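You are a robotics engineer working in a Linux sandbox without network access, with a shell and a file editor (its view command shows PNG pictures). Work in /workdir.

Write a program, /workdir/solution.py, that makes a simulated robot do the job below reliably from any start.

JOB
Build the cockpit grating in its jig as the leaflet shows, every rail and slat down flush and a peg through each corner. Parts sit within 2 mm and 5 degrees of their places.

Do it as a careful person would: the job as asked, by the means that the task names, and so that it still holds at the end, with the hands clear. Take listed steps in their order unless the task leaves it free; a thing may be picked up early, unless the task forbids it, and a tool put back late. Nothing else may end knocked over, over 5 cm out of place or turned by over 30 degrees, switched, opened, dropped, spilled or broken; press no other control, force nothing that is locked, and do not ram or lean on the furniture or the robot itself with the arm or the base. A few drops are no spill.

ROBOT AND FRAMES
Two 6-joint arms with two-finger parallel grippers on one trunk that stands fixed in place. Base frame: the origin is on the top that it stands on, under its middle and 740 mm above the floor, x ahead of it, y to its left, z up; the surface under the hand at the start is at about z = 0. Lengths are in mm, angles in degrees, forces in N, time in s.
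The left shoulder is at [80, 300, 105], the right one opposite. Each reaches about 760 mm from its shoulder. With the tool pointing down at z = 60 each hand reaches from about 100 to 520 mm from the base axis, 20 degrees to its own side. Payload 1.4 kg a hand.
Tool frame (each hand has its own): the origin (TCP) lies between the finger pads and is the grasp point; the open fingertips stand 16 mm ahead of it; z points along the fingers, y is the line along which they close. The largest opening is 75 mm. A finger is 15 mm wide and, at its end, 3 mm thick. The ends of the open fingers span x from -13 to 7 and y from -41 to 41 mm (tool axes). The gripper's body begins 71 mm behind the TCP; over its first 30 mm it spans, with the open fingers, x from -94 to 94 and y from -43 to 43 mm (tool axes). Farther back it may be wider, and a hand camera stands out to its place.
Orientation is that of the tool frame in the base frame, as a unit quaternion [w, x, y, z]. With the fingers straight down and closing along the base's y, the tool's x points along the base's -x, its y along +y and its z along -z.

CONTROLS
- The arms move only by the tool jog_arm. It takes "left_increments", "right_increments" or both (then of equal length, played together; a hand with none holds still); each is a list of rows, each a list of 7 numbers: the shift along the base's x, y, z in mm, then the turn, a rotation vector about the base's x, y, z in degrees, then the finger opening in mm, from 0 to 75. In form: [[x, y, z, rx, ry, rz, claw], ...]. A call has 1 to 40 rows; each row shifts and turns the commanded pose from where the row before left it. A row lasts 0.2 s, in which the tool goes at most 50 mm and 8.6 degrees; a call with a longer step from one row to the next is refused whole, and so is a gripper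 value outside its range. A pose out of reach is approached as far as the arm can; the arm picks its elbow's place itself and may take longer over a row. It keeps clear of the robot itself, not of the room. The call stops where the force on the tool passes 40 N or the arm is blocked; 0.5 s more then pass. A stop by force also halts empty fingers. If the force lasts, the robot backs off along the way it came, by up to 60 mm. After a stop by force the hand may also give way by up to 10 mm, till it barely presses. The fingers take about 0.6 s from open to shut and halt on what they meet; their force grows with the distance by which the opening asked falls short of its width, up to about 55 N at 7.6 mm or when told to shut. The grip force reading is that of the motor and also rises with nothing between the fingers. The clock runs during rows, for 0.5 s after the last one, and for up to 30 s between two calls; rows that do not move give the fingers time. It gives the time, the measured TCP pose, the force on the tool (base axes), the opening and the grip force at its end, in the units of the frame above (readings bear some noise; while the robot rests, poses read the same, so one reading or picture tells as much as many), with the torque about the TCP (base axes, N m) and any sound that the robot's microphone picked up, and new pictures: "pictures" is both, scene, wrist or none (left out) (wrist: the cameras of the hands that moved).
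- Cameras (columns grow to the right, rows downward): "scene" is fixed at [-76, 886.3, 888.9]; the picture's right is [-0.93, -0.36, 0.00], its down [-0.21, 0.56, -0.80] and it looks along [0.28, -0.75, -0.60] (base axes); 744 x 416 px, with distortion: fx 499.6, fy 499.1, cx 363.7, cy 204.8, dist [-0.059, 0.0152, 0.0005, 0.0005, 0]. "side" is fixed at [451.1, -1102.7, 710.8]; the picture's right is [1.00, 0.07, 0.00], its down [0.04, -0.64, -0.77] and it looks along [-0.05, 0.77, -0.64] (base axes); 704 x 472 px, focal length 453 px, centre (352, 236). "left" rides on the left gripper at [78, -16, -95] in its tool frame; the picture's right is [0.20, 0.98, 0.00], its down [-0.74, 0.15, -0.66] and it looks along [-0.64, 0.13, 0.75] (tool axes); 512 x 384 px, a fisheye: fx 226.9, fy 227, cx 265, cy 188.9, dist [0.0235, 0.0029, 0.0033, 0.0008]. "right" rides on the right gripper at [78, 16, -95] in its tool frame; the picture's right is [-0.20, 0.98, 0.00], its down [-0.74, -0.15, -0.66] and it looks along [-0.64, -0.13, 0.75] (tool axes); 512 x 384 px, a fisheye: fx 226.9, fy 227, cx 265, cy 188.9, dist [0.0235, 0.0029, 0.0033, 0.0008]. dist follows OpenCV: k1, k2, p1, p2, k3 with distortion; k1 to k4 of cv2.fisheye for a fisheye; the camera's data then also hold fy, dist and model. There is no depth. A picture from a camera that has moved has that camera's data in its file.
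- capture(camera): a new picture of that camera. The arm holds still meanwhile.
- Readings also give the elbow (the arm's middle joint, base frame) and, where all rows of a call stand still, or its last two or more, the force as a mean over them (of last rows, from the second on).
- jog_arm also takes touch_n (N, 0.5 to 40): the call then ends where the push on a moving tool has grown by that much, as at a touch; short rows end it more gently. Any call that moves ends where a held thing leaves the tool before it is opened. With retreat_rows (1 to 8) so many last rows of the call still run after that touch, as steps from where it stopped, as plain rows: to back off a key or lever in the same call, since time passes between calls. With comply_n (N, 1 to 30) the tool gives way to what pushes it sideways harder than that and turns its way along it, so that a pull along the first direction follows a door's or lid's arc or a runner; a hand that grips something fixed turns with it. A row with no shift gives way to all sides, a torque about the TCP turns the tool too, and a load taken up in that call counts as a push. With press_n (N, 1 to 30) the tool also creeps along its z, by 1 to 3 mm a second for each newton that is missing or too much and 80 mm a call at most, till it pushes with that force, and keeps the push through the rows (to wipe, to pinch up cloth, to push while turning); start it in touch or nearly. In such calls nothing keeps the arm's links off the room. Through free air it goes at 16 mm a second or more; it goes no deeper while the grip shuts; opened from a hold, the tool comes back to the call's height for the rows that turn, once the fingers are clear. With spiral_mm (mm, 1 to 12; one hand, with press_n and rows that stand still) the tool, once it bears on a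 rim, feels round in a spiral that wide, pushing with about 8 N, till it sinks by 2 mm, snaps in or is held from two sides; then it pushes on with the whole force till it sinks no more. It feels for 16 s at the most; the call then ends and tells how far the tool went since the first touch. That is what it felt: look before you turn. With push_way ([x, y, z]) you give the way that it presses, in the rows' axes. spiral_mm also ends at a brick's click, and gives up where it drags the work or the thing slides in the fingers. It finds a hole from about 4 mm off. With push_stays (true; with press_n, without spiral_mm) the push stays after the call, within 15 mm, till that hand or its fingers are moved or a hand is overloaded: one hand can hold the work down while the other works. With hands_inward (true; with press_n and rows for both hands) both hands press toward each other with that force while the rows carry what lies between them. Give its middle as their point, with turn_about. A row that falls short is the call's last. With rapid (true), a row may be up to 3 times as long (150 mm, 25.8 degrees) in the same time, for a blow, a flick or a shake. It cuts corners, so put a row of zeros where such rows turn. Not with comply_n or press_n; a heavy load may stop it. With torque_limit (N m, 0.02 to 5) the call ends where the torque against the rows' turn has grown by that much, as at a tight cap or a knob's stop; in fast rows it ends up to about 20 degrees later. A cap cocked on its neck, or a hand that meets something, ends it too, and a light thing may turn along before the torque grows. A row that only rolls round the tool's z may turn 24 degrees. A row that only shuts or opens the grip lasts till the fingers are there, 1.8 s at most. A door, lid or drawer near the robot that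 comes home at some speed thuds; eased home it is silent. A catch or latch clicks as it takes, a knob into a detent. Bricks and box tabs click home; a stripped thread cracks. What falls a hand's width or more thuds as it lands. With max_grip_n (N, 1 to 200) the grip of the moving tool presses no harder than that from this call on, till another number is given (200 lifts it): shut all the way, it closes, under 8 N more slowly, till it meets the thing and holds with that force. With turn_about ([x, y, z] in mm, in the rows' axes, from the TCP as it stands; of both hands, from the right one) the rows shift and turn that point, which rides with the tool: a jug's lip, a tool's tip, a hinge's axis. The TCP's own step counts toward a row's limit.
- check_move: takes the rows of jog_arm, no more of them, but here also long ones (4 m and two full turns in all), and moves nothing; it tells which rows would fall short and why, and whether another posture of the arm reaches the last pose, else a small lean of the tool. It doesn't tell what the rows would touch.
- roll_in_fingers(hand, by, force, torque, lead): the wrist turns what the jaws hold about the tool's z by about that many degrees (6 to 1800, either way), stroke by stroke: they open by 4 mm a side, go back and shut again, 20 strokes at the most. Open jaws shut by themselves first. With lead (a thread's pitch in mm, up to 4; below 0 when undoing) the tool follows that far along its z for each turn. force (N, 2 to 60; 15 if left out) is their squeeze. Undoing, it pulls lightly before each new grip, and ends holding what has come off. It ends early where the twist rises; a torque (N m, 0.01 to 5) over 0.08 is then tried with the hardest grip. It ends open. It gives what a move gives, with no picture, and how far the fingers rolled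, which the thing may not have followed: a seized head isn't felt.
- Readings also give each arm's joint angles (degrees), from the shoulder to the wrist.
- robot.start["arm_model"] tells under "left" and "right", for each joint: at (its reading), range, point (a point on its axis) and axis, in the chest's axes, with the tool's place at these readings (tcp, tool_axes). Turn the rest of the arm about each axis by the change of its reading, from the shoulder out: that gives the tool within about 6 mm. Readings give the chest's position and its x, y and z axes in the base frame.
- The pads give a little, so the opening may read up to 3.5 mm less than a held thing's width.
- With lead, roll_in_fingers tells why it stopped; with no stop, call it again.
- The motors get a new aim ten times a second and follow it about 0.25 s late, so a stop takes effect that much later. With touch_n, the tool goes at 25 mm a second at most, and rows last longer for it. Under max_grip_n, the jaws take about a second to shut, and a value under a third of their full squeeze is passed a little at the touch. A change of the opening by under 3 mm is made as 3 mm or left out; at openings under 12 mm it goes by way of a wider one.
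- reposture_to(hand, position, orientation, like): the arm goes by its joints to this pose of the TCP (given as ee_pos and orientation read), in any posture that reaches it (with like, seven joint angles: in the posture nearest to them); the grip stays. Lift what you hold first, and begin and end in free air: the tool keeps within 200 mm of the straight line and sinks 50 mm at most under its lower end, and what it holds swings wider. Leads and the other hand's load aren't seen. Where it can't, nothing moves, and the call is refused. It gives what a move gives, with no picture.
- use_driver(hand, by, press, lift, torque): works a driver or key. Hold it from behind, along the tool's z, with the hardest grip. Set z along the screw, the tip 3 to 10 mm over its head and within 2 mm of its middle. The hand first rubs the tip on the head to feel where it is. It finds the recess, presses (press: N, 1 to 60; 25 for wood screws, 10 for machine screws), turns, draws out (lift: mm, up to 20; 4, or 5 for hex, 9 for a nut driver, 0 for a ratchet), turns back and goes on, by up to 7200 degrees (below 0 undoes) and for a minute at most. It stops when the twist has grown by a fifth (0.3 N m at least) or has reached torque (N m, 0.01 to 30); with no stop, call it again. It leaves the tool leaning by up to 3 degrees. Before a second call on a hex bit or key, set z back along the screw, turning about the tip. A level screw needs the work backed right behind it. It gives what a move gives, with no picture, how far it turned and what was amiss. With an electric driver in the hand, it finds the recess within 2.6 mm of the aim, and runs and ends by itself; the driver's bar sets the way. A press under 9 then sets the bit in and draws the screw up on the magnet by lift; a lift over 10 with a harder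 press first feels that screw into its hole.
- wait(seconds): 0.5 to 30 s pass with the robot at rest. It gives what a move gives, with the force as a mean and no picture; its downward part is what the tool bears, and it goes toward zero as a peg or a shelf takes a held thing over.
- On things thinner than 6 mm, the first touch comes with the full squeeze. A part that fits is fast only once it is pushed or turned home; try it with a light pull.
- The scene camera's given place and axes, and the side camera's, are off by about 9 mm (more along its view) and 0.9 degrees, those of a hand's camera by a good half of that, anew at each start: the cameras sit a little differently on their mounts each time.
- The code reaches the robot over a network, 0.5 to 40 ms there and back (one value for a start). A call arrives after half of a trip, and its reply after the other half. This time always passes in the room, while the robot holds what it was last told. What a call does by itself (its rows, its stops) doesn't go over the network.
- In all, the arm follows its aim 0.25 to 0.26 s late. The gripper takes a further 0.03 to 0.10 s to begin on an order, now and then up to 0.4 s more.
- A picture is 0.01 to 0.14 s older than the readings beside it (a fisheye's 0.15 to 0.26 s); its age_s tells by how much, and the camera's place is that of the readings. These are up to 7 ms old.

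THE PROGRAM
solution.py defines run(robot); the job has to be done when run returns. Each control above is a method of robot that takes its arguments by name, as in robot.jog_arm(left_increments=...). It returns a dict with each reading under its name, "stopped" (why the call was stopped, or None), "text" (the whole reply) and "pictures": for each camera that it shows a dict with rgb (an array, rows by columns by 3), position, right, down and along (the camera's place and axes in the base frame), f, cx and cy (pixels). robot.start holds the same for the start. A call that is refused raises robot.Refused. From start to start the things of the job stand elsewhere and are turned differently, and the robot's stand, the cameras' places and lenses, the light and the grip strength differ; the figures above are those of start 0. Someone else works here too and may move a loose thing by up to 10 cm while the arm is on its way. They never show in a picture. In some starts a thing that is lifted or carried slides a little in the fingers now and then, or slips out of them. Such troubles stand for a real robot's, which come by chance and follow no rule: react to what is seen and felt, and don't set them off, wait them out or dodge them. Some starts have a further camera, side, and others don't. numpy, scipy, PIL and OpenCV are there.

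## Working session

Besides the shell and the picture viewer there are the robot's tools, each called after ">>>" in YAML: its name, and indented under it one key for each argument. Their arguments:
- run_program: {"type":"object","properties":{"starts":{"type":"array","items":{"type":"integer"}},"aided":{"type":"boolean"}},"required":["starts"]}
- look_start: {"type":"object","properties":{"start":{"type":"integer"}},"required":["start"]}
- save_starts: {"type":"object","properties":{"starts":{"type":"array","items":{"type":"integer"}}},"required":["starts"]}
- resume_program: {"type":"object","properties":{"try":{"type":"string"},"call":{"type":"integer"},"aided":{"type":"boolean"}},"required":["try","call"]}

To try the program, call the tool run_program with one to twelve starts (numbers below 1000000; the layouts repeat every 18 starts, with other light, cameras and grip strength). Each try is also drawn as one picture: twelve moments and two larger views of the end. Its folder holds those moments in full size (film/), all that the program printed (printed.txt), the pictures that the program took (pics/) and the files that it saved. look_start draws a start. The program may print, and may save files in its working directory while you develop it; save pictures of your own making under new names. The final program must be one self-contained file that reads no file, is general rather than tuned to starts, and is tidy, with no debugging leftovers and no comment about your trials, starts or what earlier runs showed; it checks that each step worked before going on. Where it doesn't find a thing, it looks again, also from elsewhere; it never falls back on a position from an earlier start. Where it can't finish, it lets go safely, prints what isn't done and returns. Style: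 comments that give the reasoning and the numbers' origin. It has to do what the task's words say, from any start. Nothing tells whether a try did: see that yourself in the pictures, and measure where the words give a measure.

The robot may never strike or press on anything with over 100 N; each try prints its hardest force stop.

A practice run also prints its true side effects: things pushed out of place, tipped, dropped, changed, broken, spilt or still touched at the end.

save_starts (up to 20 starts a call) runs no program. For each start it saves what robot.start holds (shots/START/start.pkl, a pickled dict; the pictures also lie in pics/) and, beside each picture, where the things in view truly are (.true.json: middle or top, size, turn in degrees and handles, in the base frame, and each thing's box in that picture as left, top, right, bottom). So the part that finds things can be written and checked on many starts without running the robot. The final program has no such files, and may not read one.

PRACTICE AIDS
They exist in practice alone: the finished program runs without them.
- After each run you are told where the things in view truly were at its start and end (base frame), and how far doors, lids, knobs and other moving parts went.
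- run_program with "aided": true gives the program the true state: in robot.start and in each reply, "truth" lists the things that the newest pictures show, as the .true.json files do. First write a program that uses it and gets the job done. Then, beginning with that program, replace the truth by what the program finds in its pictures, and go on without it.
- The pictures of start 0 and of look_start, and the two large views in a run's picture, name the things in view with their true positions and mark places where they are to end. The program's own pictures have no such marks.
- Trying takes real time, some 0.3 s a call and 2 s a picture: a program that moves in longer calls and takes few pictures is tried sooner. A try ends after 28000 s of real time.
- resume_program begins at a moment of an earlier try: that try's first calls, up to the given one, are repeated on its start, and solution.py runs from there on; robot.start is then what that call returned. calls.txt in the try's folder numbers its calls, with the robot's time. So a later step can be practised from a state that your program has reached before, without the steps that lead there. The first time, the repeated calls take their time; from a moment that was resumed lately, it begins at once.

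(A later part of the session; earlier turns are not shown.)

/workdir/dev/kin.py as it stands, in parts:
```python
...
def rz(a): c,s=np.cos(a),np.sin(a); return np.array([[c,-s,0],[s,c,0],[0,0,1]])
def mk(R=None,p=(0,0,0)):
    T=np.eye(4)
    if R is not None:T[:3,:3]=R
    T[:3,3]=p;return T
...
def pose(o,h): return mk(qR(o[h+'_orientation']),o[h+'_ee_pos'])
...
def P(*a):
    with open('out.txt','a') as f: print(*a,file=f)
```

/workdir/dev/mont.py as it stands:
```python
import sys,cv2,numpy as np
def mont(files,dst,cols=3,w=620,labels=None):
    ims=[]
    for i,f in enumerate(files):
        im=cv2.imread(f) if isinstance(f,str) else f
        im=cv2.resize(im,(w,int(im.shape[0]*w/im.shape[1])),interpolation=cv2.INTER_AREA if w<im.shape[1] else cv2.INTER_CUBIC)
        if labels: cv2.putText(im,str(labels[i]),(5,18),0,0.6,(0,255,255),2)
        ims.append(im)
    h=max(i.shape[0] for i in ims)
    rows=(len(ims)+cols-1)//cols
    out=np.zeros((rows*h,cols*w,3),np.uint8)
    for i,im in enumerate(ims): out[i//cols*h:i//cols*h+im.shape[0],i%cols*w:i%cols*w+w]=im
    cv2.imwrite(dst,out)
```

View /workdir/dev/a.png

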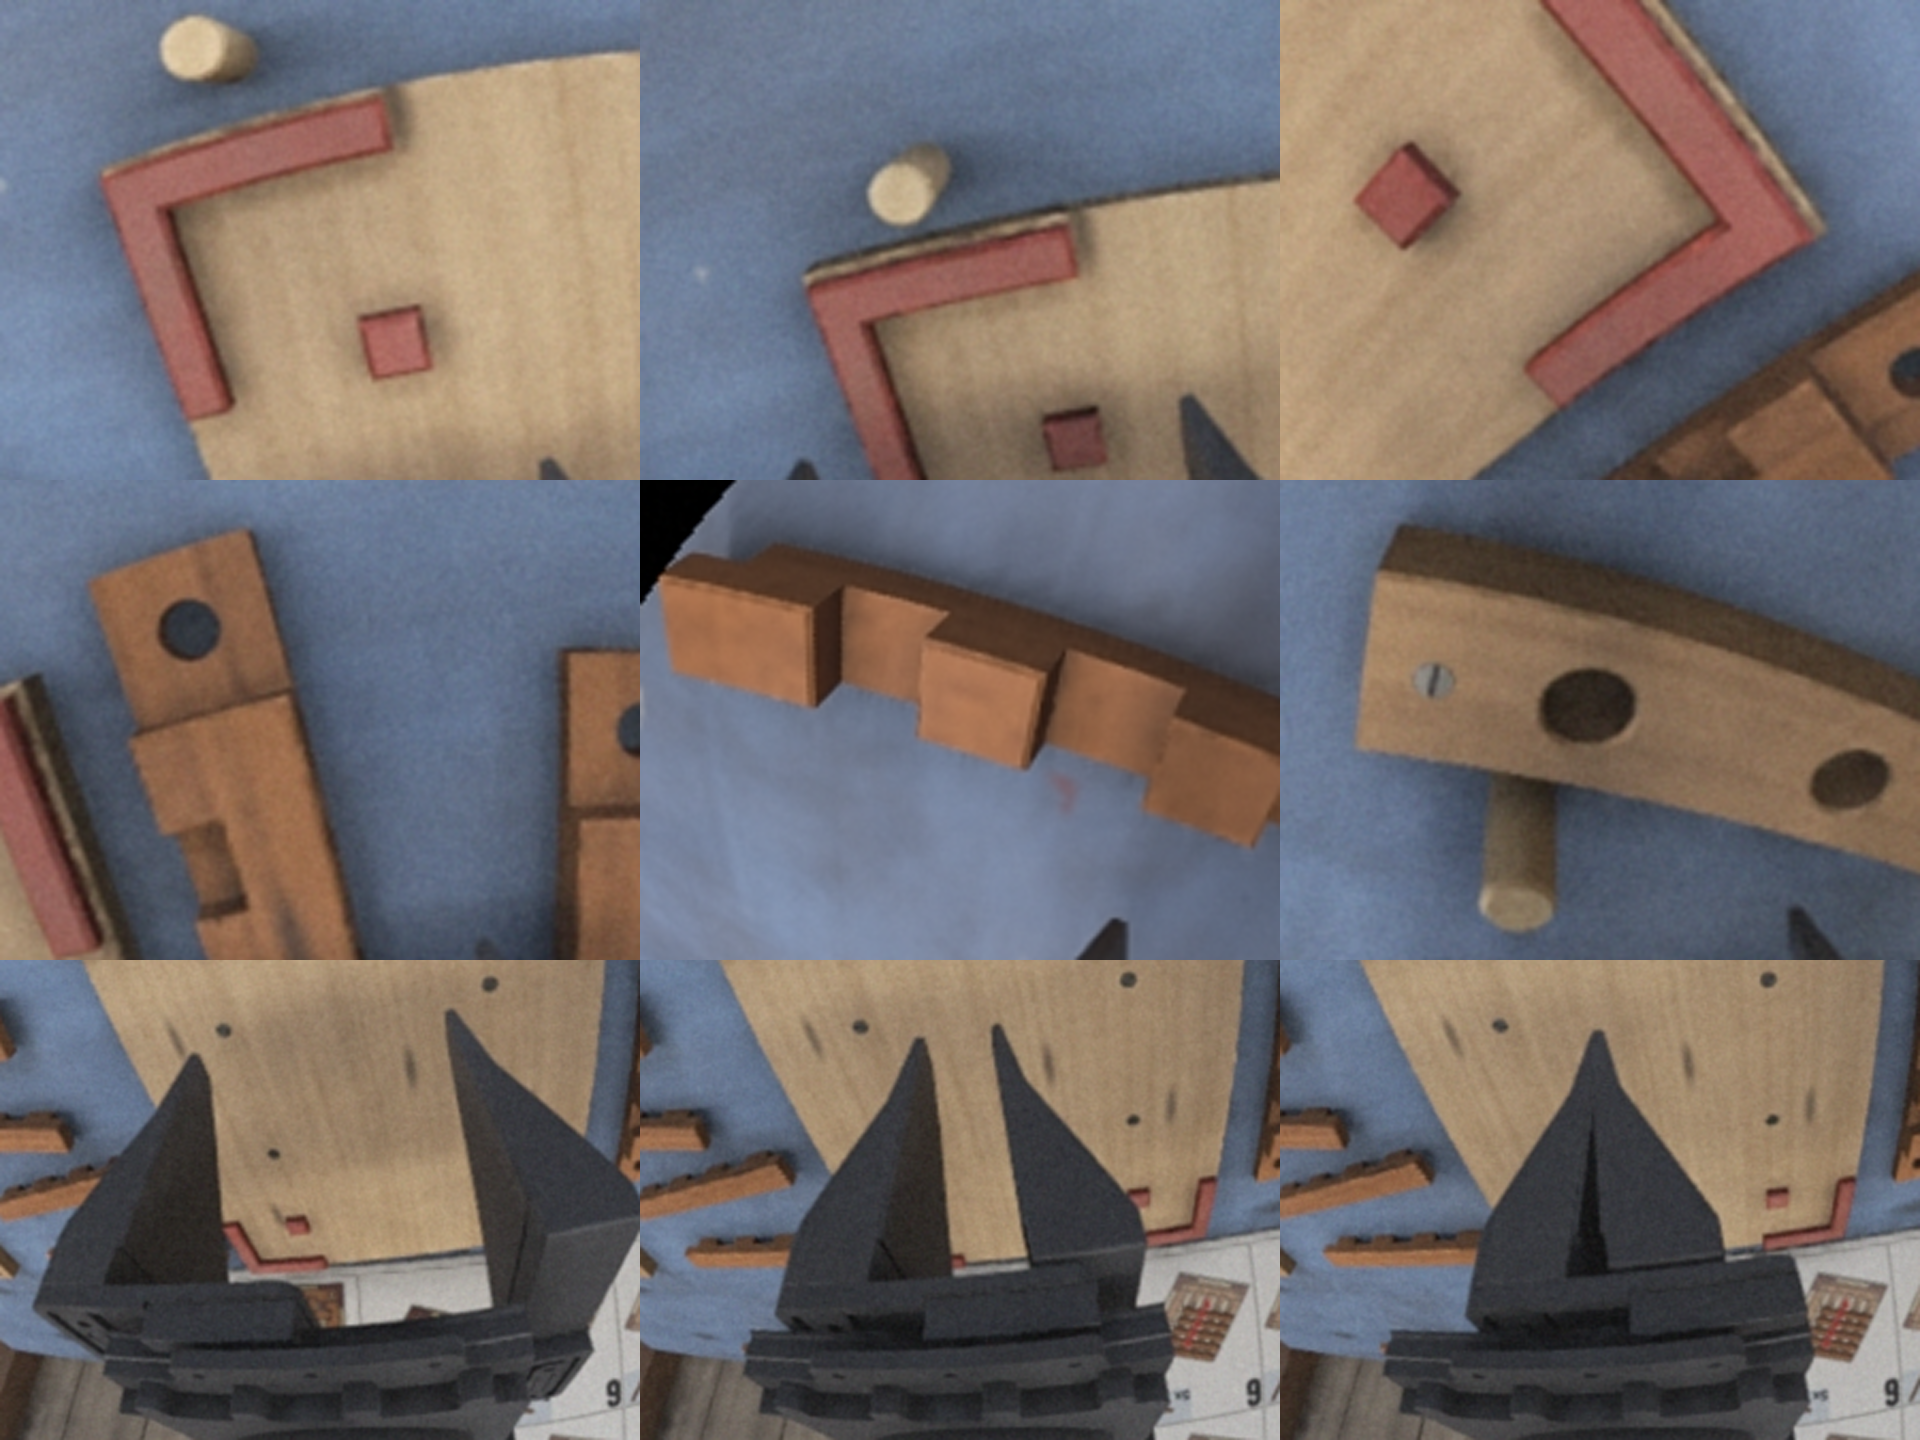

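```bash
cd /workdir; cat > dev/col.py <<'E'
import sys; sys.path.insert(0,'dev')
from kin import *
log=pickle.load(open('runs/004_start0/log.pkl','rb'))
im=lambda i:log[i]['pictures'][log[i]['hand']]['rgb'].astype(float)
def c(i,x0,y0,px,py,s=3.2,r=2):
    x,y=int(x0+px/s),int(y0+py/s); return im(i)[y-r:y+r+1,x-r:x+r+1].mean((0,1))
print('table',c(9,150,0,400,30),c(19,170,0,450,100),c(23,40,10,300,400))
print('board',c(9,150,0,500,250),c(18,100,0,250,300),'side',c(19,170,0,85,330,r=1))
print('red',c(9,150,0,280,150,r=1),c(18,100,0,420,140,r=1),c(10,150,20,320,280,r=1),'side',c(10,150,20,430,415,r=0))
print('teak',c(19,170,0,250,340),c(23,40,10,100,160),'side',c(23,40,10,200,95),c(23,40,10,190,170,r=1))
print('peg',c(9,150,0,195,50),'side',c(7,160,10,240,350), 'rack',c(7,160,10,420,250),c(7,160,10,420,130),'hole',c(7,160,10,305,225))
print('finger',c(27,110,120,540,170,640/300),c(27,110,120,170,260,640/300))
# fingertip pixels
for i in range(27,34):
    g=im(i); d=cv2.GaussianBlur(g.max(2),(0,0),0.7)<110
    n,l=cv2.connectedComponents(d.astype(np.uint8)); m=l==l[330,265]
    cs=max(cv2.findContours(m.astype(np.uint8),cv2.RETR_EXTERNAL,cv2.CHAIN_APPROX_NONE)[0],key=len)
    if i in(27,31,33): print(log[i]['right_grip_width'],cv2.approxPolyDP(cs,1.2,True)[:,0].tolist())
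p=log[9]['pictures']['right'];T=pose(log[9],'right')
for i in (9,15,22,25):
  h=log[i]['hand'];p=log[i]['pictures'][h];T=pose(log[i],h)
  print(T[:3,:3].T@(p['position']-T[:3,3]),np.round(T[:3,:3].T@np.array([p['right'],p['down'],p['along']]).T,4).ravel().tolist())
E
python3 dev/col.py
```

```text
table [102.28 117.56 140.88] [ 98.88 114.96 140.88] [124.   135.72 161.12]
board [193.88 167.8  133.08] [167.92 142.32 115.52] side [49.44 47.33 44.89]
red [160.11 107.11  99.  ] [159.44 101.33  93.44] [147.78  97.56  90.11] side [51. 29. 24.]
teak [140.2   99.08  72.72] [164.68 110.6   77.64] side [75.16 51.4  37.76] [54.89 34.67 26.44]
peg [214.76 193.12 157.44] side [84.4  71.08 54.92] rack [139.84 112.76  88.08] [71.28 56.76 42.64] hole [48.52 39.6  31.48]
finger [54.76 55.72 61.  ] [40.6  37.6  33.56]
74.9 [[410, 0], [398, 0], [399, 2], [397, 4], [392, 1], [396, 66], [394, 68], [395, 108], [390, 170], [385, 201], [382, 202], [345, 171], [322, 143], [319, 144], [320, 164], [337, 251], [334, 256], [322, 256], [264, 263], [261, 259], [233, 260], [222, 243], [215, 243], [213, 241], [208, 176], [203, 165], [200, 164], [182, 192], [164, 211], [157, 211], [150, 203], [151, 198], [143, 190], [132, 188], [111, 191], [71, 192], [67, 196], [57, 196], [52, 199], [78, 230], [115, 267], [119, 265], [119, 262], [75, 215], [74, 210], [66, 209], [60, 200], [62, 198], [136, 199], [142, 209], [141, 211], [143, 211], [145, 215], [141, 218], [125, 221], [121, 224], [113, 226], [108, 232], [131, 228], [153, 221], [156, 223], [133, 256], [133, 263], [130, 267], [125, 282], [140, 296], [147, 299], [156, 307], [144, 308], [140, 306], [117, 303], [87, 281], [59, 256], [19, 215], [0, 190], [0, 383], [112, 383], [118, 369], [122, 369], [124, 366], [123, 364], [126, 352], [132, 341], [134, 340], [136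, 342], [134, 349], [135, 358], [140, 352], [142, 352], [140, 350], [149, 340], [147, 338], [147, 325], [155, 308], [157, 309], [157, 319], [159, 316], [166, 321], [164, 332], [162, 334], [163, 338], [159, 348], [159, 355], [170, 359], [166, 364], [170, 365], [168, 383], [170, 381], [173, 365], [177, 361], [177, 358], [175, 357], [176, 347], [181, 335], [215, 352], [214, 355], [217, 358], [218, 365], [216, 377], [217, 383], [336, 383], [334, 368], [337, 364], [334, 361], [333, 353], [341, 349], [350, 348], [350, 338], [352, 334], [357, 331], [357, 327], [360, 325], [367, 325], [379, 314], [387, 303], [385, 290], [408, 247], [422, 243], [411, 243], [413, 237], [417, 234], [411, 233], [407, 225], [400, 218], [400, 214], [405, 211], [406, 204], [414, 201], [418, 190], [410, 190], [412, 177], [421, 174], [423, 161], [414, 161], [416, 147], [426, 143], [428, 126], [420, 127], [418, 125], [420, 115], [419, 111], [421, 108], [428, 107], [430, 105], [430, 86], [421, 87], [419, 84], [419, 66], [422, 63], [431, 62], [430, 41], [419, 40], [417, 17], [411, 12]]
20.1 [[410, 0], [392, 0], [391, 2], [395, 40], [395, 94], [390, 168], [386, 186], [383, 214], [380, 221], [372, 223], [369, 241], [367, 243], [352, 247], [347, 247], [345, 245], [340, 231], [342, 229], [347, 229], [348, 227], [336, 228], [290, 176], [279, 151], [276, 150], [275, 164], [291, 258], [289, 260], [263, 262], [260, 258], [257, 258], [254, 251], [248, 178], [243, 157], [240, 156], [225, 187], [204, 216], [198, 220], [196, 227], [182, 247], [140, 249], [132, 255], [132, 257], [150, 255], [178, 255], [180, 257], [173, 286], [177, 292], [162, 293], [162, 297], [158, 301], [158, 308], [143, 307], [115, 302], [88, 282], [64, 261], [24, 221], [0, 191], [0, 383], [113, 383], [113, 379], [115, 377], [117, 379], [118, 374],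 [120, 374], [124, 366], [125, 359], [128, 356], [127, 351], [132, 342], [134, 343], [134, 356], [129, 373], [129, 383], [136, 356], [141, 354], [142, 351], [143, 352], [146, 347], [144, 344], [152, 337], [151, 334], [149, 336], [147, 327], [150, 322], [149, 319], [153, 315], [156, 319], [161, 318], [165, 323], [162, 334], [160, 335], [160, 344], [158, 350], [156, 351], [157, 358], [160, 360], [158, 360], [159, 361], [154, 374], [156, 378], [160, 376], [164, 377], [164, 369], [167, 368], [162, 366], [160, 361], [163, 358], [167, 359], [167, 364], [169, 367], [167, 383], [170, 383], [173, 364], [177, 364], [179, 359], [181, 361], [180, 369], [177, 371], [178, 378], [180, 379], [183, 376], [181, 368], [184, 366], [183, 363], [185, 362], [185, 355], [183, 354], [180, 359], [175, 357], [180, 336], [185, 337], [188, 340], [186, 342], [188, 343], [190, 340], [199, 345], [196, 355], [198, 359], [203, 347], [207, 347], [214, 352], [212, 354], [212, 356], [214, 356], [213, 359], [218, 363], [216, 383], [336, 383], [334, 369], [337, 364], [334, 360], [336, 356], [333, 353], [335, 351], [351, 347], [350, 338], [357, 330], [355, 313], [358, 307], [362, 303], [377, 306], [378, 304], [376, 301], [380, 301], [379, 298], [374, 299], [373, 297], [370, 299], [375, 301], [373, 303], [366, 303], [360, 300], [363, 298], [360, 294], [366, 293], [363, 290], [365, 288], [368, 289], [366, 285], [370, 284], [369, 282], [365, 283], [363, 289], [359, 293], [355, 281], [342, 281], [345, 260], [348, 254], [347, 250], [349, 248], [369, 245], [372, 226], [374, 224], [380, 224], [386, 216], [385, 202], [392, 197], [394, 198], [395, 209], [393, 214], [394, 218], [398, 222], [401, 212], [405, 210], [406, 203], [414, 200], [418, 191], [418, 188], [410, 188], [412, 176], [421, 172], [423, 159], [416, 160],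 [414, 158], [418, 143], [426, 141], [428, 124], [420, 125], [418, 123], [419, 107], [421, 105], [428, 104], [430, 98], [430, 84], [419, 83], [419, 63], [421, 61], [429, 61], [431, 59], [430, 38], [418, 37], [416, 13], [412, 12]]
0.0 [[377, 304], [374, 302], [366, 303], [360, 300], [363, 298], [360, 294], [365, 293], [362, 289], [367, 289], [365, 285], [369, 284], [365, 282], [362, 290], [360, 292], [358, 290], [351, 261], [347, 256], [348, 254], [339, 256], [336, 253], [322, 256], [317, 254], [314, 239], [270, 181], [260, 153], [256, 154], [243, 187], [205, 243], [178, 247], [140, 248], [132, 254], [199, 254], [202, 256], [197, 287], [201, 293], [163, 293], [162, 297], [157, 300], [159, 302], [159, 306], [157, 308], [115, 302], [76, 272], [50, 248], [16, 212], [0, 191], [0, 383], [111, 383], [114, 376], [118, 376], [119, 371], [123, 367], [125, 353], [130, 343], [133, 346], [131, 350], [133, 353], [131, 354], [132, 361], [126, 383], [128, 383], [131, 378], [130, 374], [132, 372], [135, 380], [134, 383], [138, 383], [139, 379], [137, 375], [131, 371], [135, 355], [141, 354], [140, 351], [145, 345], [148, 346], [155, 343], [150, 340], [152, 337], [151, 331], [148, 333], [146, 325], [150, 322], [149, 320], [152, 314], [154, 315], [154, 322], [151, 326], [152, 329], [158, 316], [162, 319], [164, 324], [164, 328], [161, 330], [161, 335], [158, 338], [159, 345], [156, 349], [155, 359], [158, 361], [153, 368], [155, 372], [153, 376], [159, 377], [164, 372], [163, 368], [167, 366], [168, 370], [166, 375], [166, 383], [169, 381], [171, 366], [173, 364], [175, 366], [177, 358], [175, 346], [178, 342], [179, 336], [194, 341], [197, 344], [197, 355], [200, 352], [198, 350], [203, 346], [212, 351], [211, 359], [213, 357], [216, 365], [214, 383], [336, 383], [334, 369], [336, 365], [334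, 358], [336, 356], [333, 353], [335, 351], [351, 347], [350, 338], [357, 330], [355, 314], [359, 306], [362, 303], [376, 306]]
[ 78.8   16.18 -94.03] [-0.2026, -0.7378, -0.6439, 0.9792, -0.1525, -0.1335, 0.0003, -0.6576, 0.7534]
[ 77.79  16.49 -94.1 ] [-0.2039, -0.7392, -0.6419, 0.979, -0.1544, -0.1333, -0.0005, -0.6556, 0.7551]
[ 77.77 -14.82 -94.66] [0.2008, -0.7382, -0.644, 0.9796, 0.1525, 0.1308, 0.0018, -0.6572, 0.7538]
[ 78.91 -15.24 -95.05] [0.2029, -0.7377, -0.6438, 0.9792, 0.1534, 0.1328, 0.0007, -0.6574, 0.7535]
```

```bash
cd /workdir; cat > dev/vis0.py <<'E'
import sys; sys.path.insert(0,'dev')
from kin import *
def inv(T): return mk(T[:3,:3].T,-T[:3,:3].T@T[:3,3])
def tf(T,P): return P@T[:3,:3].T+T[:3,3]
def mount(h):
    s=1 if h=='right' else -1
    R=np.array([[-0.203*s,-0.738,-0.643],[0.979,-0.153*s,-0.133*s],[0,-0.657,0.754]])
    u,_,v=np.linalg.svd(R);return mk(u@v,(78,16*s,-94.4))
class Lens:
    def __init__(s,p):
        s.f=np.array([p['f'],p.get('fy',p['f'])]);s.c=np.array([p['cx'],p['cy']]);s.fish=p.get('model')=='fisheye'
        s.k=np.array(p.get('dist',np.zeros(5)),float)
    def project(s,X):
        if s.fish:
            r=np.hypot(X[...,0],X[...,1])+1e-9;t=np.arctan2(r,X[...,2]);t2=t*t;k=s.k
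            return X[...,:2]*(t*(1+t2*(k[0]+t2*(k[1]+t2*(k[2]+t2*k[3]))))/r)[...,None]*s.f+s.c
        a=X[...,:2]/np.maximum(X[...,2:],1e-3);r2=np.minimum((a*a).sum(-1,keepdims=True),2);k=s.k
        return a*(1+r2*(k[0]+r2*k[1]))*s.f+s.c
    def rays(s,uv):
        a=(uv-s.c)/s.f;d=np.hypot(a[...,0],a[...,1])+1e-9;t=d.copy();k=s.k
        for _ in range(5):
            t2=t*t;t=d/(1+t2*(k[0]+t2*(k[1]+t2*(k[2]+t2*k[3]))))
        if not s.fish:t=np.arctan(t)
        return np.concatenate([a*(np.sin(t)/d)[...,None],np.cos(t)[...,None]],-1)
def ortho(rgb,lens,T,z,x0,x1,y0,y1,res):
    X,Y=np.meshgrid(np.arange(x0,x1,res),np.arange(y1,y0,-res));Pw=np.stack([X,Y,X*0+z],-1)
    uv=lens.project(tf(inv(T),Pw)).astype(np.float32)
    return cv2.remap(rgb,uv[...,0],uv[...,1],cv2.INTER_CUBIC)
E
cat > dev/t2.py <<'E'
from vis0 import *
from mont import mont
from scipy.optimize import least_squares
log=pickle.load(open('runs/004_start0/log.pkl','rb'))
L=Lens(log[9]['pictures']['right'])
obs=[(-74.9/2,(201.5,164)),(74.9/2,(321,143)),(-10.05,(241,156)),(10.05,(276.5,150))]
def r(x): return np.concatenate([L.project(tf(inv(mount('right')),np.array([x[0],x[1]+y+np.sign(y)*x[3],x[2]])))-u for y,u in obs])
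x=least_squares(r,[0,0,16,1]);print(x.x,x.fun)
ims=[]
for i in (13,12):
    o=log[i];p=o['pictures']['right']
    ims.append(ortho(p['rgb'][:,:,::-1].copy(),L,pose(o,'right')@mount('right'),12,180,630,-350,0,0.5))
cv2.imwrite('dev/a.png',np.hstack(ims))
E
python3 dev/t2.py
```

```text
[ 5.68 -2.9  25.01  1.19] [-0.23  0.06 -0.23 -0.17  0.26  0.23  0.19 -0.1 ]
```

View /workdir/dev/a.png

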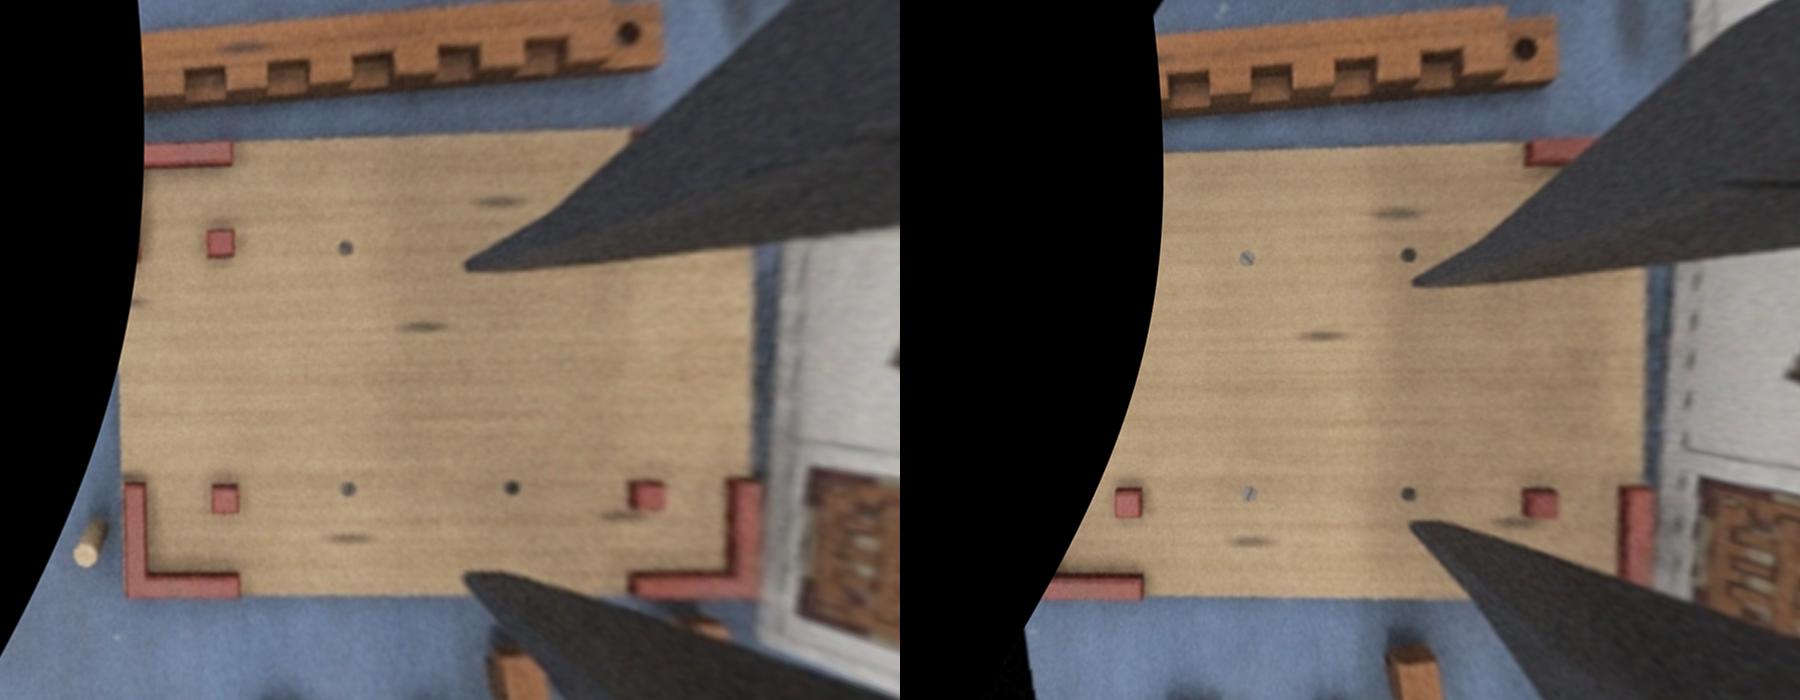

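```bash
cd /workdir; cat > dev/vis1.py <<'E'
from vis0 import *
from scipy.ndimage import gaussian_filter1d
from numpy.lib.stride_tricks import sliding_window_view as swv
TABLE,TEAK,BOARD,RED,PALE,STEEL=range(6)
TOPS=np.array([[105,120,145],[152,104,74],[182,156,124],[156,100,92],[200,178,145],[95,90,85]],float)
NF=6
def palette():
    return (TOPS[:,None]*np.array([1,.47,.47,.47,.47,.33])[:,None]).reshape(-1,3)
def feat(rgb):
    l=np.log(rgb+8.0)
    return np.stack([l.mean(-1),1.5*(l[...,0]-l[...,1]),1.5*(l[...,1]-l[...,2])],-1)
def expT(x,c):
    R=Rot.from_rotvec(x[:3]).as_matrix();return mk(R,c-R@c+x[3:])
class Shape:
    def __init__(s,boxes,holes=(),discs=(),step=4.0):
        B=np.array(boxes,float);s.lo=np.minimum(B[:,0:6:2],B[:,1:6:2]);s.hi=np.maximum(B[:,0:6:2],B[:,1:6:2]);s.mat=B[:,6].astype(int)
        s.holes=holes;s.discs=discs;s.blo=s.lo.min(0);s.bhi=s.hi.max(0)
        ax=[np.unique(np.round(np.r_[s.lo[:,a],s.hi[:,a]],4)) for a in range(3)]
        mid=np.stack(np.meshgrid(*[(a[1:]+a[:-1])/2 for a in ax],indexing='ij'),-1)
        full=np.pad(((mid[...,None,:]>s.lo)&(mid[...,None,:]<s.hi)).all(-1).any(-1),1)
        rows=[];E=np.eye(3)
        for a in range(3):
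            b,c=(a+1)%3,(a+2)%3;F=full.transpose(a,b,c)
            for j in range(len(ax[b])):
                for k in range(len(ax[c])):
                    q=F[1:-1,j:j+2,k:k+2].reshape(-1,4);n=q.sum(1)
                    code=np.where(n==1,q.argmax(1),np.where(n==3,4+q.argmin(1),-1))
                    cut=np.r_[0,np.flatnonzero(np.diff(code))+1,len(code)]
                    for i0,i1 in zip(cut[:-1],cut[1:]):
                        cd=code[i0]
                        if cd<0:continue
                        sg=1 if cd<4 else -1;n1=E[b]*sg*(1-2*(cd%4//2));n2=E[c]*sg*(1-2*(cd%2))
                        u0,u1=ax[a][i0],ax[a][i1];m=max(1,int(round((u1-u0)/(step*(1.6 if u1-u0>100 else 1)))))
                        pad=min(1.2,(u1-u0)/4)
                        for u in u0+pad+(np.arange(m)+.5)*(u1-u0-2*pad)/m:
                            rows.append(np.r_[E[a]*u+E[b]*ax[b][j]+E[c]*ax[c][k],E[a],n1,n2,cd<4])
        for x,y,r,z0,z1 in list(holes)+list(discs):
            for t in np.arange(12 if r>5 else 6)*2*np.pi/(12 if r>5 else 6):
                d=np.array([np.cos(t),np.sin(t),0]);rows.append(np.r_[np.array([x,y,z1])+r*d,-d[1],d[0],0,0,0,1,-d,2])
        rows=np.array(rows);s.P,s.Tn,s.N1,s.N2,s.kind=rows[:,:3],rows[:,3:6],rows[:,6:9],rows[:,9:12],rows[:,12]
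    def edges(s,o):
        v=o-s.P;f1=(v*s.N1).sum(1)>0;f2=(v*s.N2).sum(1)>0
        i=np.flatnonzero(np.where(s.kind==0,f1&f2,np.where(s.kind==1,f1|f2,f1)))
        return s.P[i],s.Tn[i],i
    def cast(s,o,d):
        r=1/np.where(np.abs(d)<1e-9,1e-9,d)
        a=(s.blo-o)*r;b=(s.bhi-o)*r
        i=np.flatnonzero(np.maximum(np.minimum(a,b).max(1),0)<np.maximum(a,b).min(1))
        r=r[i,None];a=(s.lo-o)*r;b=(s.hi-o)*r;near=np.minimum(a,b);t=near.max(2)
        t[(t>np.maximum(a,b).min(2))|(t<0)]=np.inf
        k=t.argmin(1);j=np.arange(len(i));t=t[j,k];axis=near[j,k].argmax(1);ok=np.isfinite(t)
        i,t,k,axis=i[ok],t[ok],k[ok],axis[ok];d=d[i];j=np.arange(len(i))
        n=np.zeros((len(i),3));n[j,axis]=-np.sign(d[j,axis]);mat=s.mat[k];X=o+d*t[:,None];ok=np.ones(len(i),bool)
        for x,y,rad,z0,z1 in s.holes:
            h=(axis==2)&(np.hypot(X[:,0]-x,X[:,1]-y)<rad);n[h]=0
            Y=X[h]+d[h]*((z1-z0)/np.abs(d[h,2:]));ok[h]=np.hypot(Y[:,0]-x,Y[:,1]-y)>rad
        for x,y,rad,z0,z1 in s.discs:
            mat[(axis==2)&(np.hypot(X[:,0]-x,X[:,1]-y)<rad)]=STEEL
        return i[ok],t[ok],n[ok],mat[ok]
class Peg:
    def __init__(s,r=6,h=34):
        s.r,s.h=r,h;s.blo=np.array([-r,-r,0.]);s.bhi=np.array([r,r,h*1.])
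    def edges(s,o):
        a0=np.arctan2(o[1],o[0]);w=np.arccos(min(1,s.r/max(np.hypot(o[0],o[1]),1e-6)))
        a=a0+np.arange(16)*np.pi/8;c=np.stack([np.cos(a),np.sin(a),0*a],1);t=np.stack([-c[:,1],c[:,0],0*a],1)
        front=np.cos(a-a0)>np.cos(w);P=[];T=[]
        for z,seen in((0,o[2]<0),(s.h,o[2]>s.h)):
            P.append((c*s.r+[0,0,z])[front|seen]);T.append(t[front|seen])
        for b in(a0-w,a0+w):
            for z in np.arange(2,s.h-1,2.5):P.append([[s.r*np.cos(b),s.r*np.sin(b),z]]);T.append([[0,0,1.]])
        P=np.concatenate(P);return P,np.concatenate(T),np.zeros(len(P),int)
    def cast(s,o,d):
        A=d[:,0]**2+d[:,1]**2+1e-12;B=d[:,:2]@o[:2];q=B*B-A*(o[:2]@o[:2]-s.r**2);i=np.flatnonzero(q>0)
        d,A,B,q=d[i],A[i],B[i],np.sqrt(q[i]);dz=np.where(np.abs(d[:,2])<1e-9,1e-9,d[:,2])
        z0,z1=-o[2]/dz,(s.h-o[2])/dz;cap=np.minimum(z0,z1);wall=(-B-q)/A;t=np.maximum(cap,wall)
        ok=(t<np.minimum(np.maximum(z0,z1),(-B+q)/A))&(t>0)
        n=np.where((cap>wall)[:,None],-np.sign(dz)[:,None]*[0,0,1],(o+d*t[:,None])*[1,1,0]/s.r)
        return i[ok],t[ok],n[ok],np.full(ok.sum(),PALE)
class Body:
    def __init__(s,kind,shape,T): s.kind,s.shape,s.T=kind,shape,T
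    @property
    def centre(s): return tf(s.T,(s.shape.blo+s.shape.bhi)/2)
def cast(bodies,o,d):
    depth=np.where(d[:,2]<-1e-6,-o[2]/np.minimum(d[:,2],-1e-6),1e5);cls=np.zeros(len(d),int);who=np.full(len(d),-1)
    for k,b in enumerate(bodies):
        R=b.T[:3,:3];c=b.centre-o;rad=np.linalg.norm(b.shape.bhi-b.shape.blo)/2;q=c@c-rad*rad
        j=np.flatnonzero(d@c>np.sqrt(q)) if q>0 else np.arange(len(d))
        if not len(j):continue
        i,t,n,mat=b.shape.cast((o-b.T[:3,3])@R,d[j]@R);i=j[i];ok=t<depth[i]+(who[i]<0)*3;i,n,mat=i[ok],n[ok]@R.T,mat[ok]
        face=np.where(n[:,2]>.6,0,1+np.round(np.arctan2(n[:,1],n[:,0])/(np.pi/2)).astype(int)%4);face[~n.any(1)]=5
        depth[i]=t[ok];cls[i]=mat*NF+face;who[i]=k
    return depth,cls,who
FING=np.array([[7,0,20],[-13,0,20],[7,4,20],[-13,4,20],[12,0,-45],[12,28,-45],[-60,0,-55],[-60,25,-55],[14,30,-71],[-90,0,-71],[-90,25,-71],[14,0,-71]],float)
def grip_mask(lens,M,w,shape):
    m=np.zeros(shape,np.uint8);Mi=inv(M)
    for sg in(1,-1):
        P=(FING+[0,w/2,0])*[1,sg,1];P=(P[:,None,None]+(P[None,:,None]-P[:,None,None])*np.linspace(0,1,5)[:,None]).reshape(-1,3)
        cv2.fillConvexPoly(m,cv2.convexHull(lens.project(tf(Mi,P)).astype(np.int32)),1)
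    m[250:,130:400]=1
    return cv2.dilate(m,np.ones((9,9),np.uint8))>0
U=np.arange(-3.75,4,.5)
WIN=np.exp(-.5*((U[1:]+U[:-1])/2/2.2)**2)
class View:
    def __init__(s,p,T,hidden=None):
        s.rgb=p['rgb'];s.lens=Lens(p);s.T=T;s.img=s.rgb.astype(np.float32);h,w=s.rgb.shape[:2]
        ok=np.zeros((h,w),np.uint8);ok[2:-2,2:-2]=1
        if s.lens.fish:
            y,x=np.mgrid[:h,:w];ok[np.hypot(x-s.lens.c[0],y-s.lens.c[1])>258]=0
        if hidden is not None:ok[hidden]=0
        s.free=cv2.distanceTransform(ok,cv2.DIST_L2,3);s.pal=palette();s.blur=1.0
    def project(s,X): return s.lens.project((X-s.T[:3,3])@s.T[:3,:3])
    def rays(s,uv): return s.lens.rays(uv)@s.T[:3,:3].T
    def margin(s,uv):
        h,w=s.free.shape;return s.free[np.clip(uv[...,1].round().astype(int),0,h-1),np.clip(uv[...,0].round().astype(int),0,w-1)]
    def measure(s,targets,bodies,reach):
        o=s.T[:3,3];X=[];Tn=[];own=[];idx=[]
        for k,b in enumerate(targets):
            P,T,i=b.shape.edges(tf(inv(b.T),o));X.append(tf(b.T,P));Tn.append(T@b.T[:3,:3].T);own.append(np.full(len(P),k));idx.append(i)
        X,Tn,own,idx=map(np.concatenate,(X,Tn,own,idx))
        uv=s.project(X);ok=(s.margin(uv)>3)&((X-o)@s.T[:3,2]>0);X,Tn,own,idx,uv=X[ok],Tn[ok],own[ok],idx[ok],uv[ok]
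        dist=np.linalg.norm(X-o,axis=1);ok=cast(bodies,o,(X-o)/dist[:,None])[0]>dist-1.0
        G=np.stack([s.project(X+e*.01)-uv for e in np.eye(3)],-1)/.01;t=np.einsum('nij,nj->ni',G,Tn);tl=np.linalg.norm(t,axis=1)
        ok&=tl*dist/s.lens.f[0]>.3
        t=t/(tl[:,None]+1e-9)
        cell=np.c_[uv//2.5,np.round(np.arctan2(t[:,1],t[:,0])/(np.pi/3))%3].astype(int)@[3000,3,1];cell[~ok]=-1
        k=np.unique(cell,return_index=True)[1];k=k[ok[k]]
        X,own,idx,uv,G,t=X[k],own[k],idx[k],uv[k],G[k],t[k];n=np.stack([-t[:,1],t[:,0]],1);N=len(X)
        if N<3:return None
        cls=cast(bodies,o,s.rays((uv[:,None]+n[:,None]*U[:,None]).reshape(-1,2)))[1].reshape(N,-1)
        syn=gaussian_filter1d(s.pal[cls],s.blur*2,axis=1,mode='nearest');gs=np.diff(feat(syn),axis=1)
        V=np.arange(-3.75-reach,4+reach,.5);pts=(uv[:,None]+n[:,None]*V[:,None]);prof=0
        for a in(-1.2,0,1.2):
            q=(pts+a*t[:,None]).astype(np.float32);prof=prof+cv2.remap(s.img,q[...,0],q[...,1],cv2.INTER_LINEAR,borderMode=cv2.BORDER_REPLICATE)/3
        prof=gaussian_filter1d(prof,1.0,axis=1,mode='nearest');gi=np.diff(feat(prof),axis=1)
        W=swv(gi,len(WIN),axis=1);corr=np.einsum('nscu,nuc->ns',W,gs*WIN[:,None]);ei=swv((gi*gi).sum(2),len(WIN),axis=1)@WIN
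        es=(gs*gs).sum(2)@WIN+1e-9;ncc=corr/np.sqrt(es[:,None]*(ei+4e-4));gain=np.maximum(corr/es[:,None],1e-3)
        sh=np.arange(-reach,reach+.1,.5);ncc[s.margin(uv[:,None]+n[:,None]*sh[:,None])<2.5]=0
        m=Obs();m.X,m.own,m.idx,m.uv,m.n,m.cls,m.prof,m.es=X,own,idx,uv,n,cls,prof,es;m.g=np.einsum('ni,nij->nj',n,G)
        a,b,c=ncc[:,:-2],ncc[:,1:-1],ncc[:,2:];peak=(b>=a)&(b>c)&(b>.5)&(es>1e-3)[:,None]
        m.shift=sh[1:-1]+.25*(a-c)/np.minimum(a-2*b+c,-1e-6)*peak
        g=gain[:,1:-1];m.score=peak*np.clip((b-.45)/.45,0,1)*np.minimum(1,np.minimum(1.7*g,2.5/g))
        m.sigma=np.sqrt(.3**2+5e-4/np.minimum(es[:,None],ei[:,1:-1]+1e-6));m.reach=reach
        return m
    def learn_colours(s,m,shift,w):
        k=np.flatnonzero(w>.3)
        if len(k)<20:return
        j=np.clip(np.round((shift[k]+m.reach)*2).astype(int),0,int(4*m.reach))[:,None]+np.arange(len(U))
        y=m.prof[k[:,None],j][:,2:-2].reshape(-1,3);p0=palette()
        A=gaussian_filter1d(np.eye(len(p0),dtype=np.float32)[m.cls[k]],s.blur*2,axis=1,mode='nearest')[:,2:-2].reshape(-1,len(p0))
        p0=p0*y.mean(0)/(A@p0).mean(0)
        s.pal=np.maximum(np.linalg.solve(A.T@A+8*np.eye(len(p0)),A.T@y+8*p0),5)
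class Obs:
    def pick(s,pred,sig):
        w=s.score*np.exp(-.5*((s.shift-pred[:,None])/np.reshape(sig,(-1,1)))**2);k=w.argmax(1);j=np.arange(len(k))
        return s.shift[j,k],w[j,k],s.sigma[j,k]
def twist(T,T0,c):
    E=T@inv(T0);return np.r_[Rot.from_matrix(E[:3,:3]).as_rotvec(),tf(E,c)-c]
def fit(view,targets,sig,cam_sig,bodies,reaches=(10,4,2)):
    """sig: per target 6 std (rot rad, shift mm) or None (fixed)."""
    free=[k for k,x in enumerate(sig) if x is not None];n=6*(1+len(free))
    prior=1/np.concatenate([cam_sig]+[sig[k] for k in free])**2
    T0=[view.T.copy()]+[targets[k].T.copy() for k in free];its=[view]+[targets[k] for k in free]
    for reach in reaches:
        m=view.measure(targets,bodies,reach)
        if m is None:return None
        cs=[view.T[:3,3].copy()]+[targets[k].centre for k in free]
        J=np.zeros((len(m.X),n));J[:,:6]=-np.c_[np.cross(m.X-cs[0],m.g),m.g]
        for a,k in enumerate(free):
            i=m.own==k;J[i,6*a+6:6*a+12]=np.c_[np.cross(m.X[i]-cs[a+1],m.g[i]),m.g[i]]
        x0=np.concatenate([-twist(t,b.T,c) for b,t,c in zip(its,T0,cs)]);x=np.zeros(n)
        for sg in np.geomspace(max(reach*.6,1),max(.8,reach*.15),7):
            sh,w,sd=m.pick(J@x,sg);wt=w/(sd*sd+(.25*sg)**2)/6
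            H=(J.T*wt)@J;x=np.linalg.solve(H+np.diag(prior),J.T@(wt*sh)-prior*x0)
        for a,(b,c) in enumerate(zip(its,cs)):b.T=expT(x[6*a:6*a+6],c)@b.T
        if reach<=5:view.learn_colours(m,sh,w)
    m.res=sh-J@x;m.w=w;m.wt=wt;m.J=J;m.H=H;m.cov=np.linalg.inv(H+np.diag(prior))
    return m
def overlay(view,m,s=2):
    im=cv2.resize(view.rgb[:,:,::-1],None,fx=s,fy=s,interpolation=cv2.INTER_CUBIC)
    if m is not None:
        for (u,v),w,e in zip(view.project(m.X) if 0 else m.uv,m.w,m.es):
            cv2.circle(im,(int((u+.5)*s*8-4),int((v+.5)*s*8-4)),8,(0,255,0) if w>.3 else (0,0,255) if e>1e-3 else (255,0,0),-1,cv2.LINE_AA,3)
    return im
def teeth(half,n,gap):
    e=[-half]+[42*(k-(n-1)/2)+s*gap for k in range(n) for s in(-1,1)]+[half]
    return list(zip(e[::2],e[1::2]))
def shapes(g):
    S={}
    S['long rail']=Shape([(-148,148,-16,16,0,10,TEAK),(-g['Ls'],g['Ls'],-16,g['Lp'],10,20,TEAK)]+[(a,b,g['Lp'],16,10,20,TEAK) for a,b in teeth(g['Ls'],5,g['Lg'])],[(x,0,g['hr'],0,10) for x in(-132,132)])
    S['short rail']=Shape([(-g['Ss'],g['Ss'],-16,16,0,10,TEAK),(-106,106,-16,g['Sp'],10,20,TEAK)]+[(a,b,g['Sp'],16,10,20,TEAK) for a,b in teeth(106,3,g['Sg'])],[(x,0,g['hr'],10,20) for x in(-90,90)])
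    S['long bearer']=Shape([(-g['Bs'],g['Bs'],-10,10,0,10,TEAK)]+[(a,b,-10,10,10,20,TEAK) for a,b in teeth(128,5,g['Bg'])])
    S['cross slat']=Shape([(-86,86,-10,10,10,20,TEAK)]+[(a,b,-10,10,0,10,TEAK) for a,b in teeth(g['Cs'],3,g['Cg'])])
    t=g['t'];B=[(-g['bx'],g['bx'],-g['by'],g['by'],0,t,BOARD)]
    for a in(-1,1):
        for b in(-1,1):
            B+=[(a*g['ix'],a*g['ox'],b*g['ey'],b*g['oy'],t,g['h'],RED),(a*g['ex'],a*g['ix'],b*g['iy'],b*g['oy'],t,g['h'],RED),(a*g['kx0'],a*g['kx1'],b*g['ky0'],b*g['ky1'],t,g['h'],RED)]
    S['jig']=Shape(B,discs=[(a*g['sx'],b*g['sy'],g['sr'],t,t) for a in(-1,1) for b in(-1,1)])
    S['corner peg']=Peg()
    return S
G0=dict(Ls=115.5,Lp=3.5,Lg=10.5,hr=6.7,Ss=73.5,Sp=3.5,Sg=10.5,Bs=115.5,Bg=10.5,Cs=73.5,Cg=10.5,t=12,bx=160,by=118,ix=149,ox=159,ey=62,oy=117,h=18,ex=103,iy=107,kx0=103,kx1=115,ky0=61,ky1=73,sx=42,sy=62,sr=3.6)
E
cat > dev/t3.py <<'E'
from vis1 import *
from mont import mont
import json
log=pickle.load(open('runs/004_start0/log.pkl','rb'))
S=shapes(G0)
bodies=[Body('jig',S['jig'],mk(None,(398,-183,0)))]
for t in log[1]['truth']:
    bodies.append(Body(t['name'],S[t['name']],mk(rz(t['yaw']*D),[*t['centre'][:2],0])))
print(len(bodies))
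ims=[]
for i in (13,12,15,9,18,19):
    o=log[i];h=o['hand'];p=o['pictures'][h];L=Lens(p)
    v=View(p,pose(o,h)@mount(h),grip_mask(L,mount(h),o[h+'_grip_width'],(384,512)))
    T0=v.T.copy();t=time.time()
    m=fit(v,bodies,[None]*len(bodies),np.array([.05]*3+[10]*3),bodies,(16,10,5,3))
    print(i,twist(v.T,T0,T0[:3,3])*[57.3,57.3,57.3,1,1,1],len(m.w),m.w.mean(),time.time()-t)
    ims.append(overlay(v,m)[:620])
mont(ims,'dev/a.png',2,1000)
E
python3 dev/t3.py
```

```text
17
13 [-1.6   1.8  -1.21  4.62  4.14 12.91] 1841 0.6402692994878064 0.30677127838134766
12 [-1.49  1.86 -0.88  3.98  5.75 13.22] 1273 0.6139361163585745 0.20778799057006836
15 [-0.67  0.83 -0.59 -2.15  1.27  8.94] 878 0.38788835657489673 0.1507570743560791
9 [-1.21  2.69 -1.44  7.17 12.99 15.29] 1076 0.4720985653484434 0.17215275764465332
18 [-1.82  0.41 -0.01  5.59 -9.06  7.66] 597 0.35873621222919605 0.11393404006958008
19 [-2.7   1.25 -0.73  6.84  1.16 11.25] 1201 0.4633372745355603 0.17935657501220703
```

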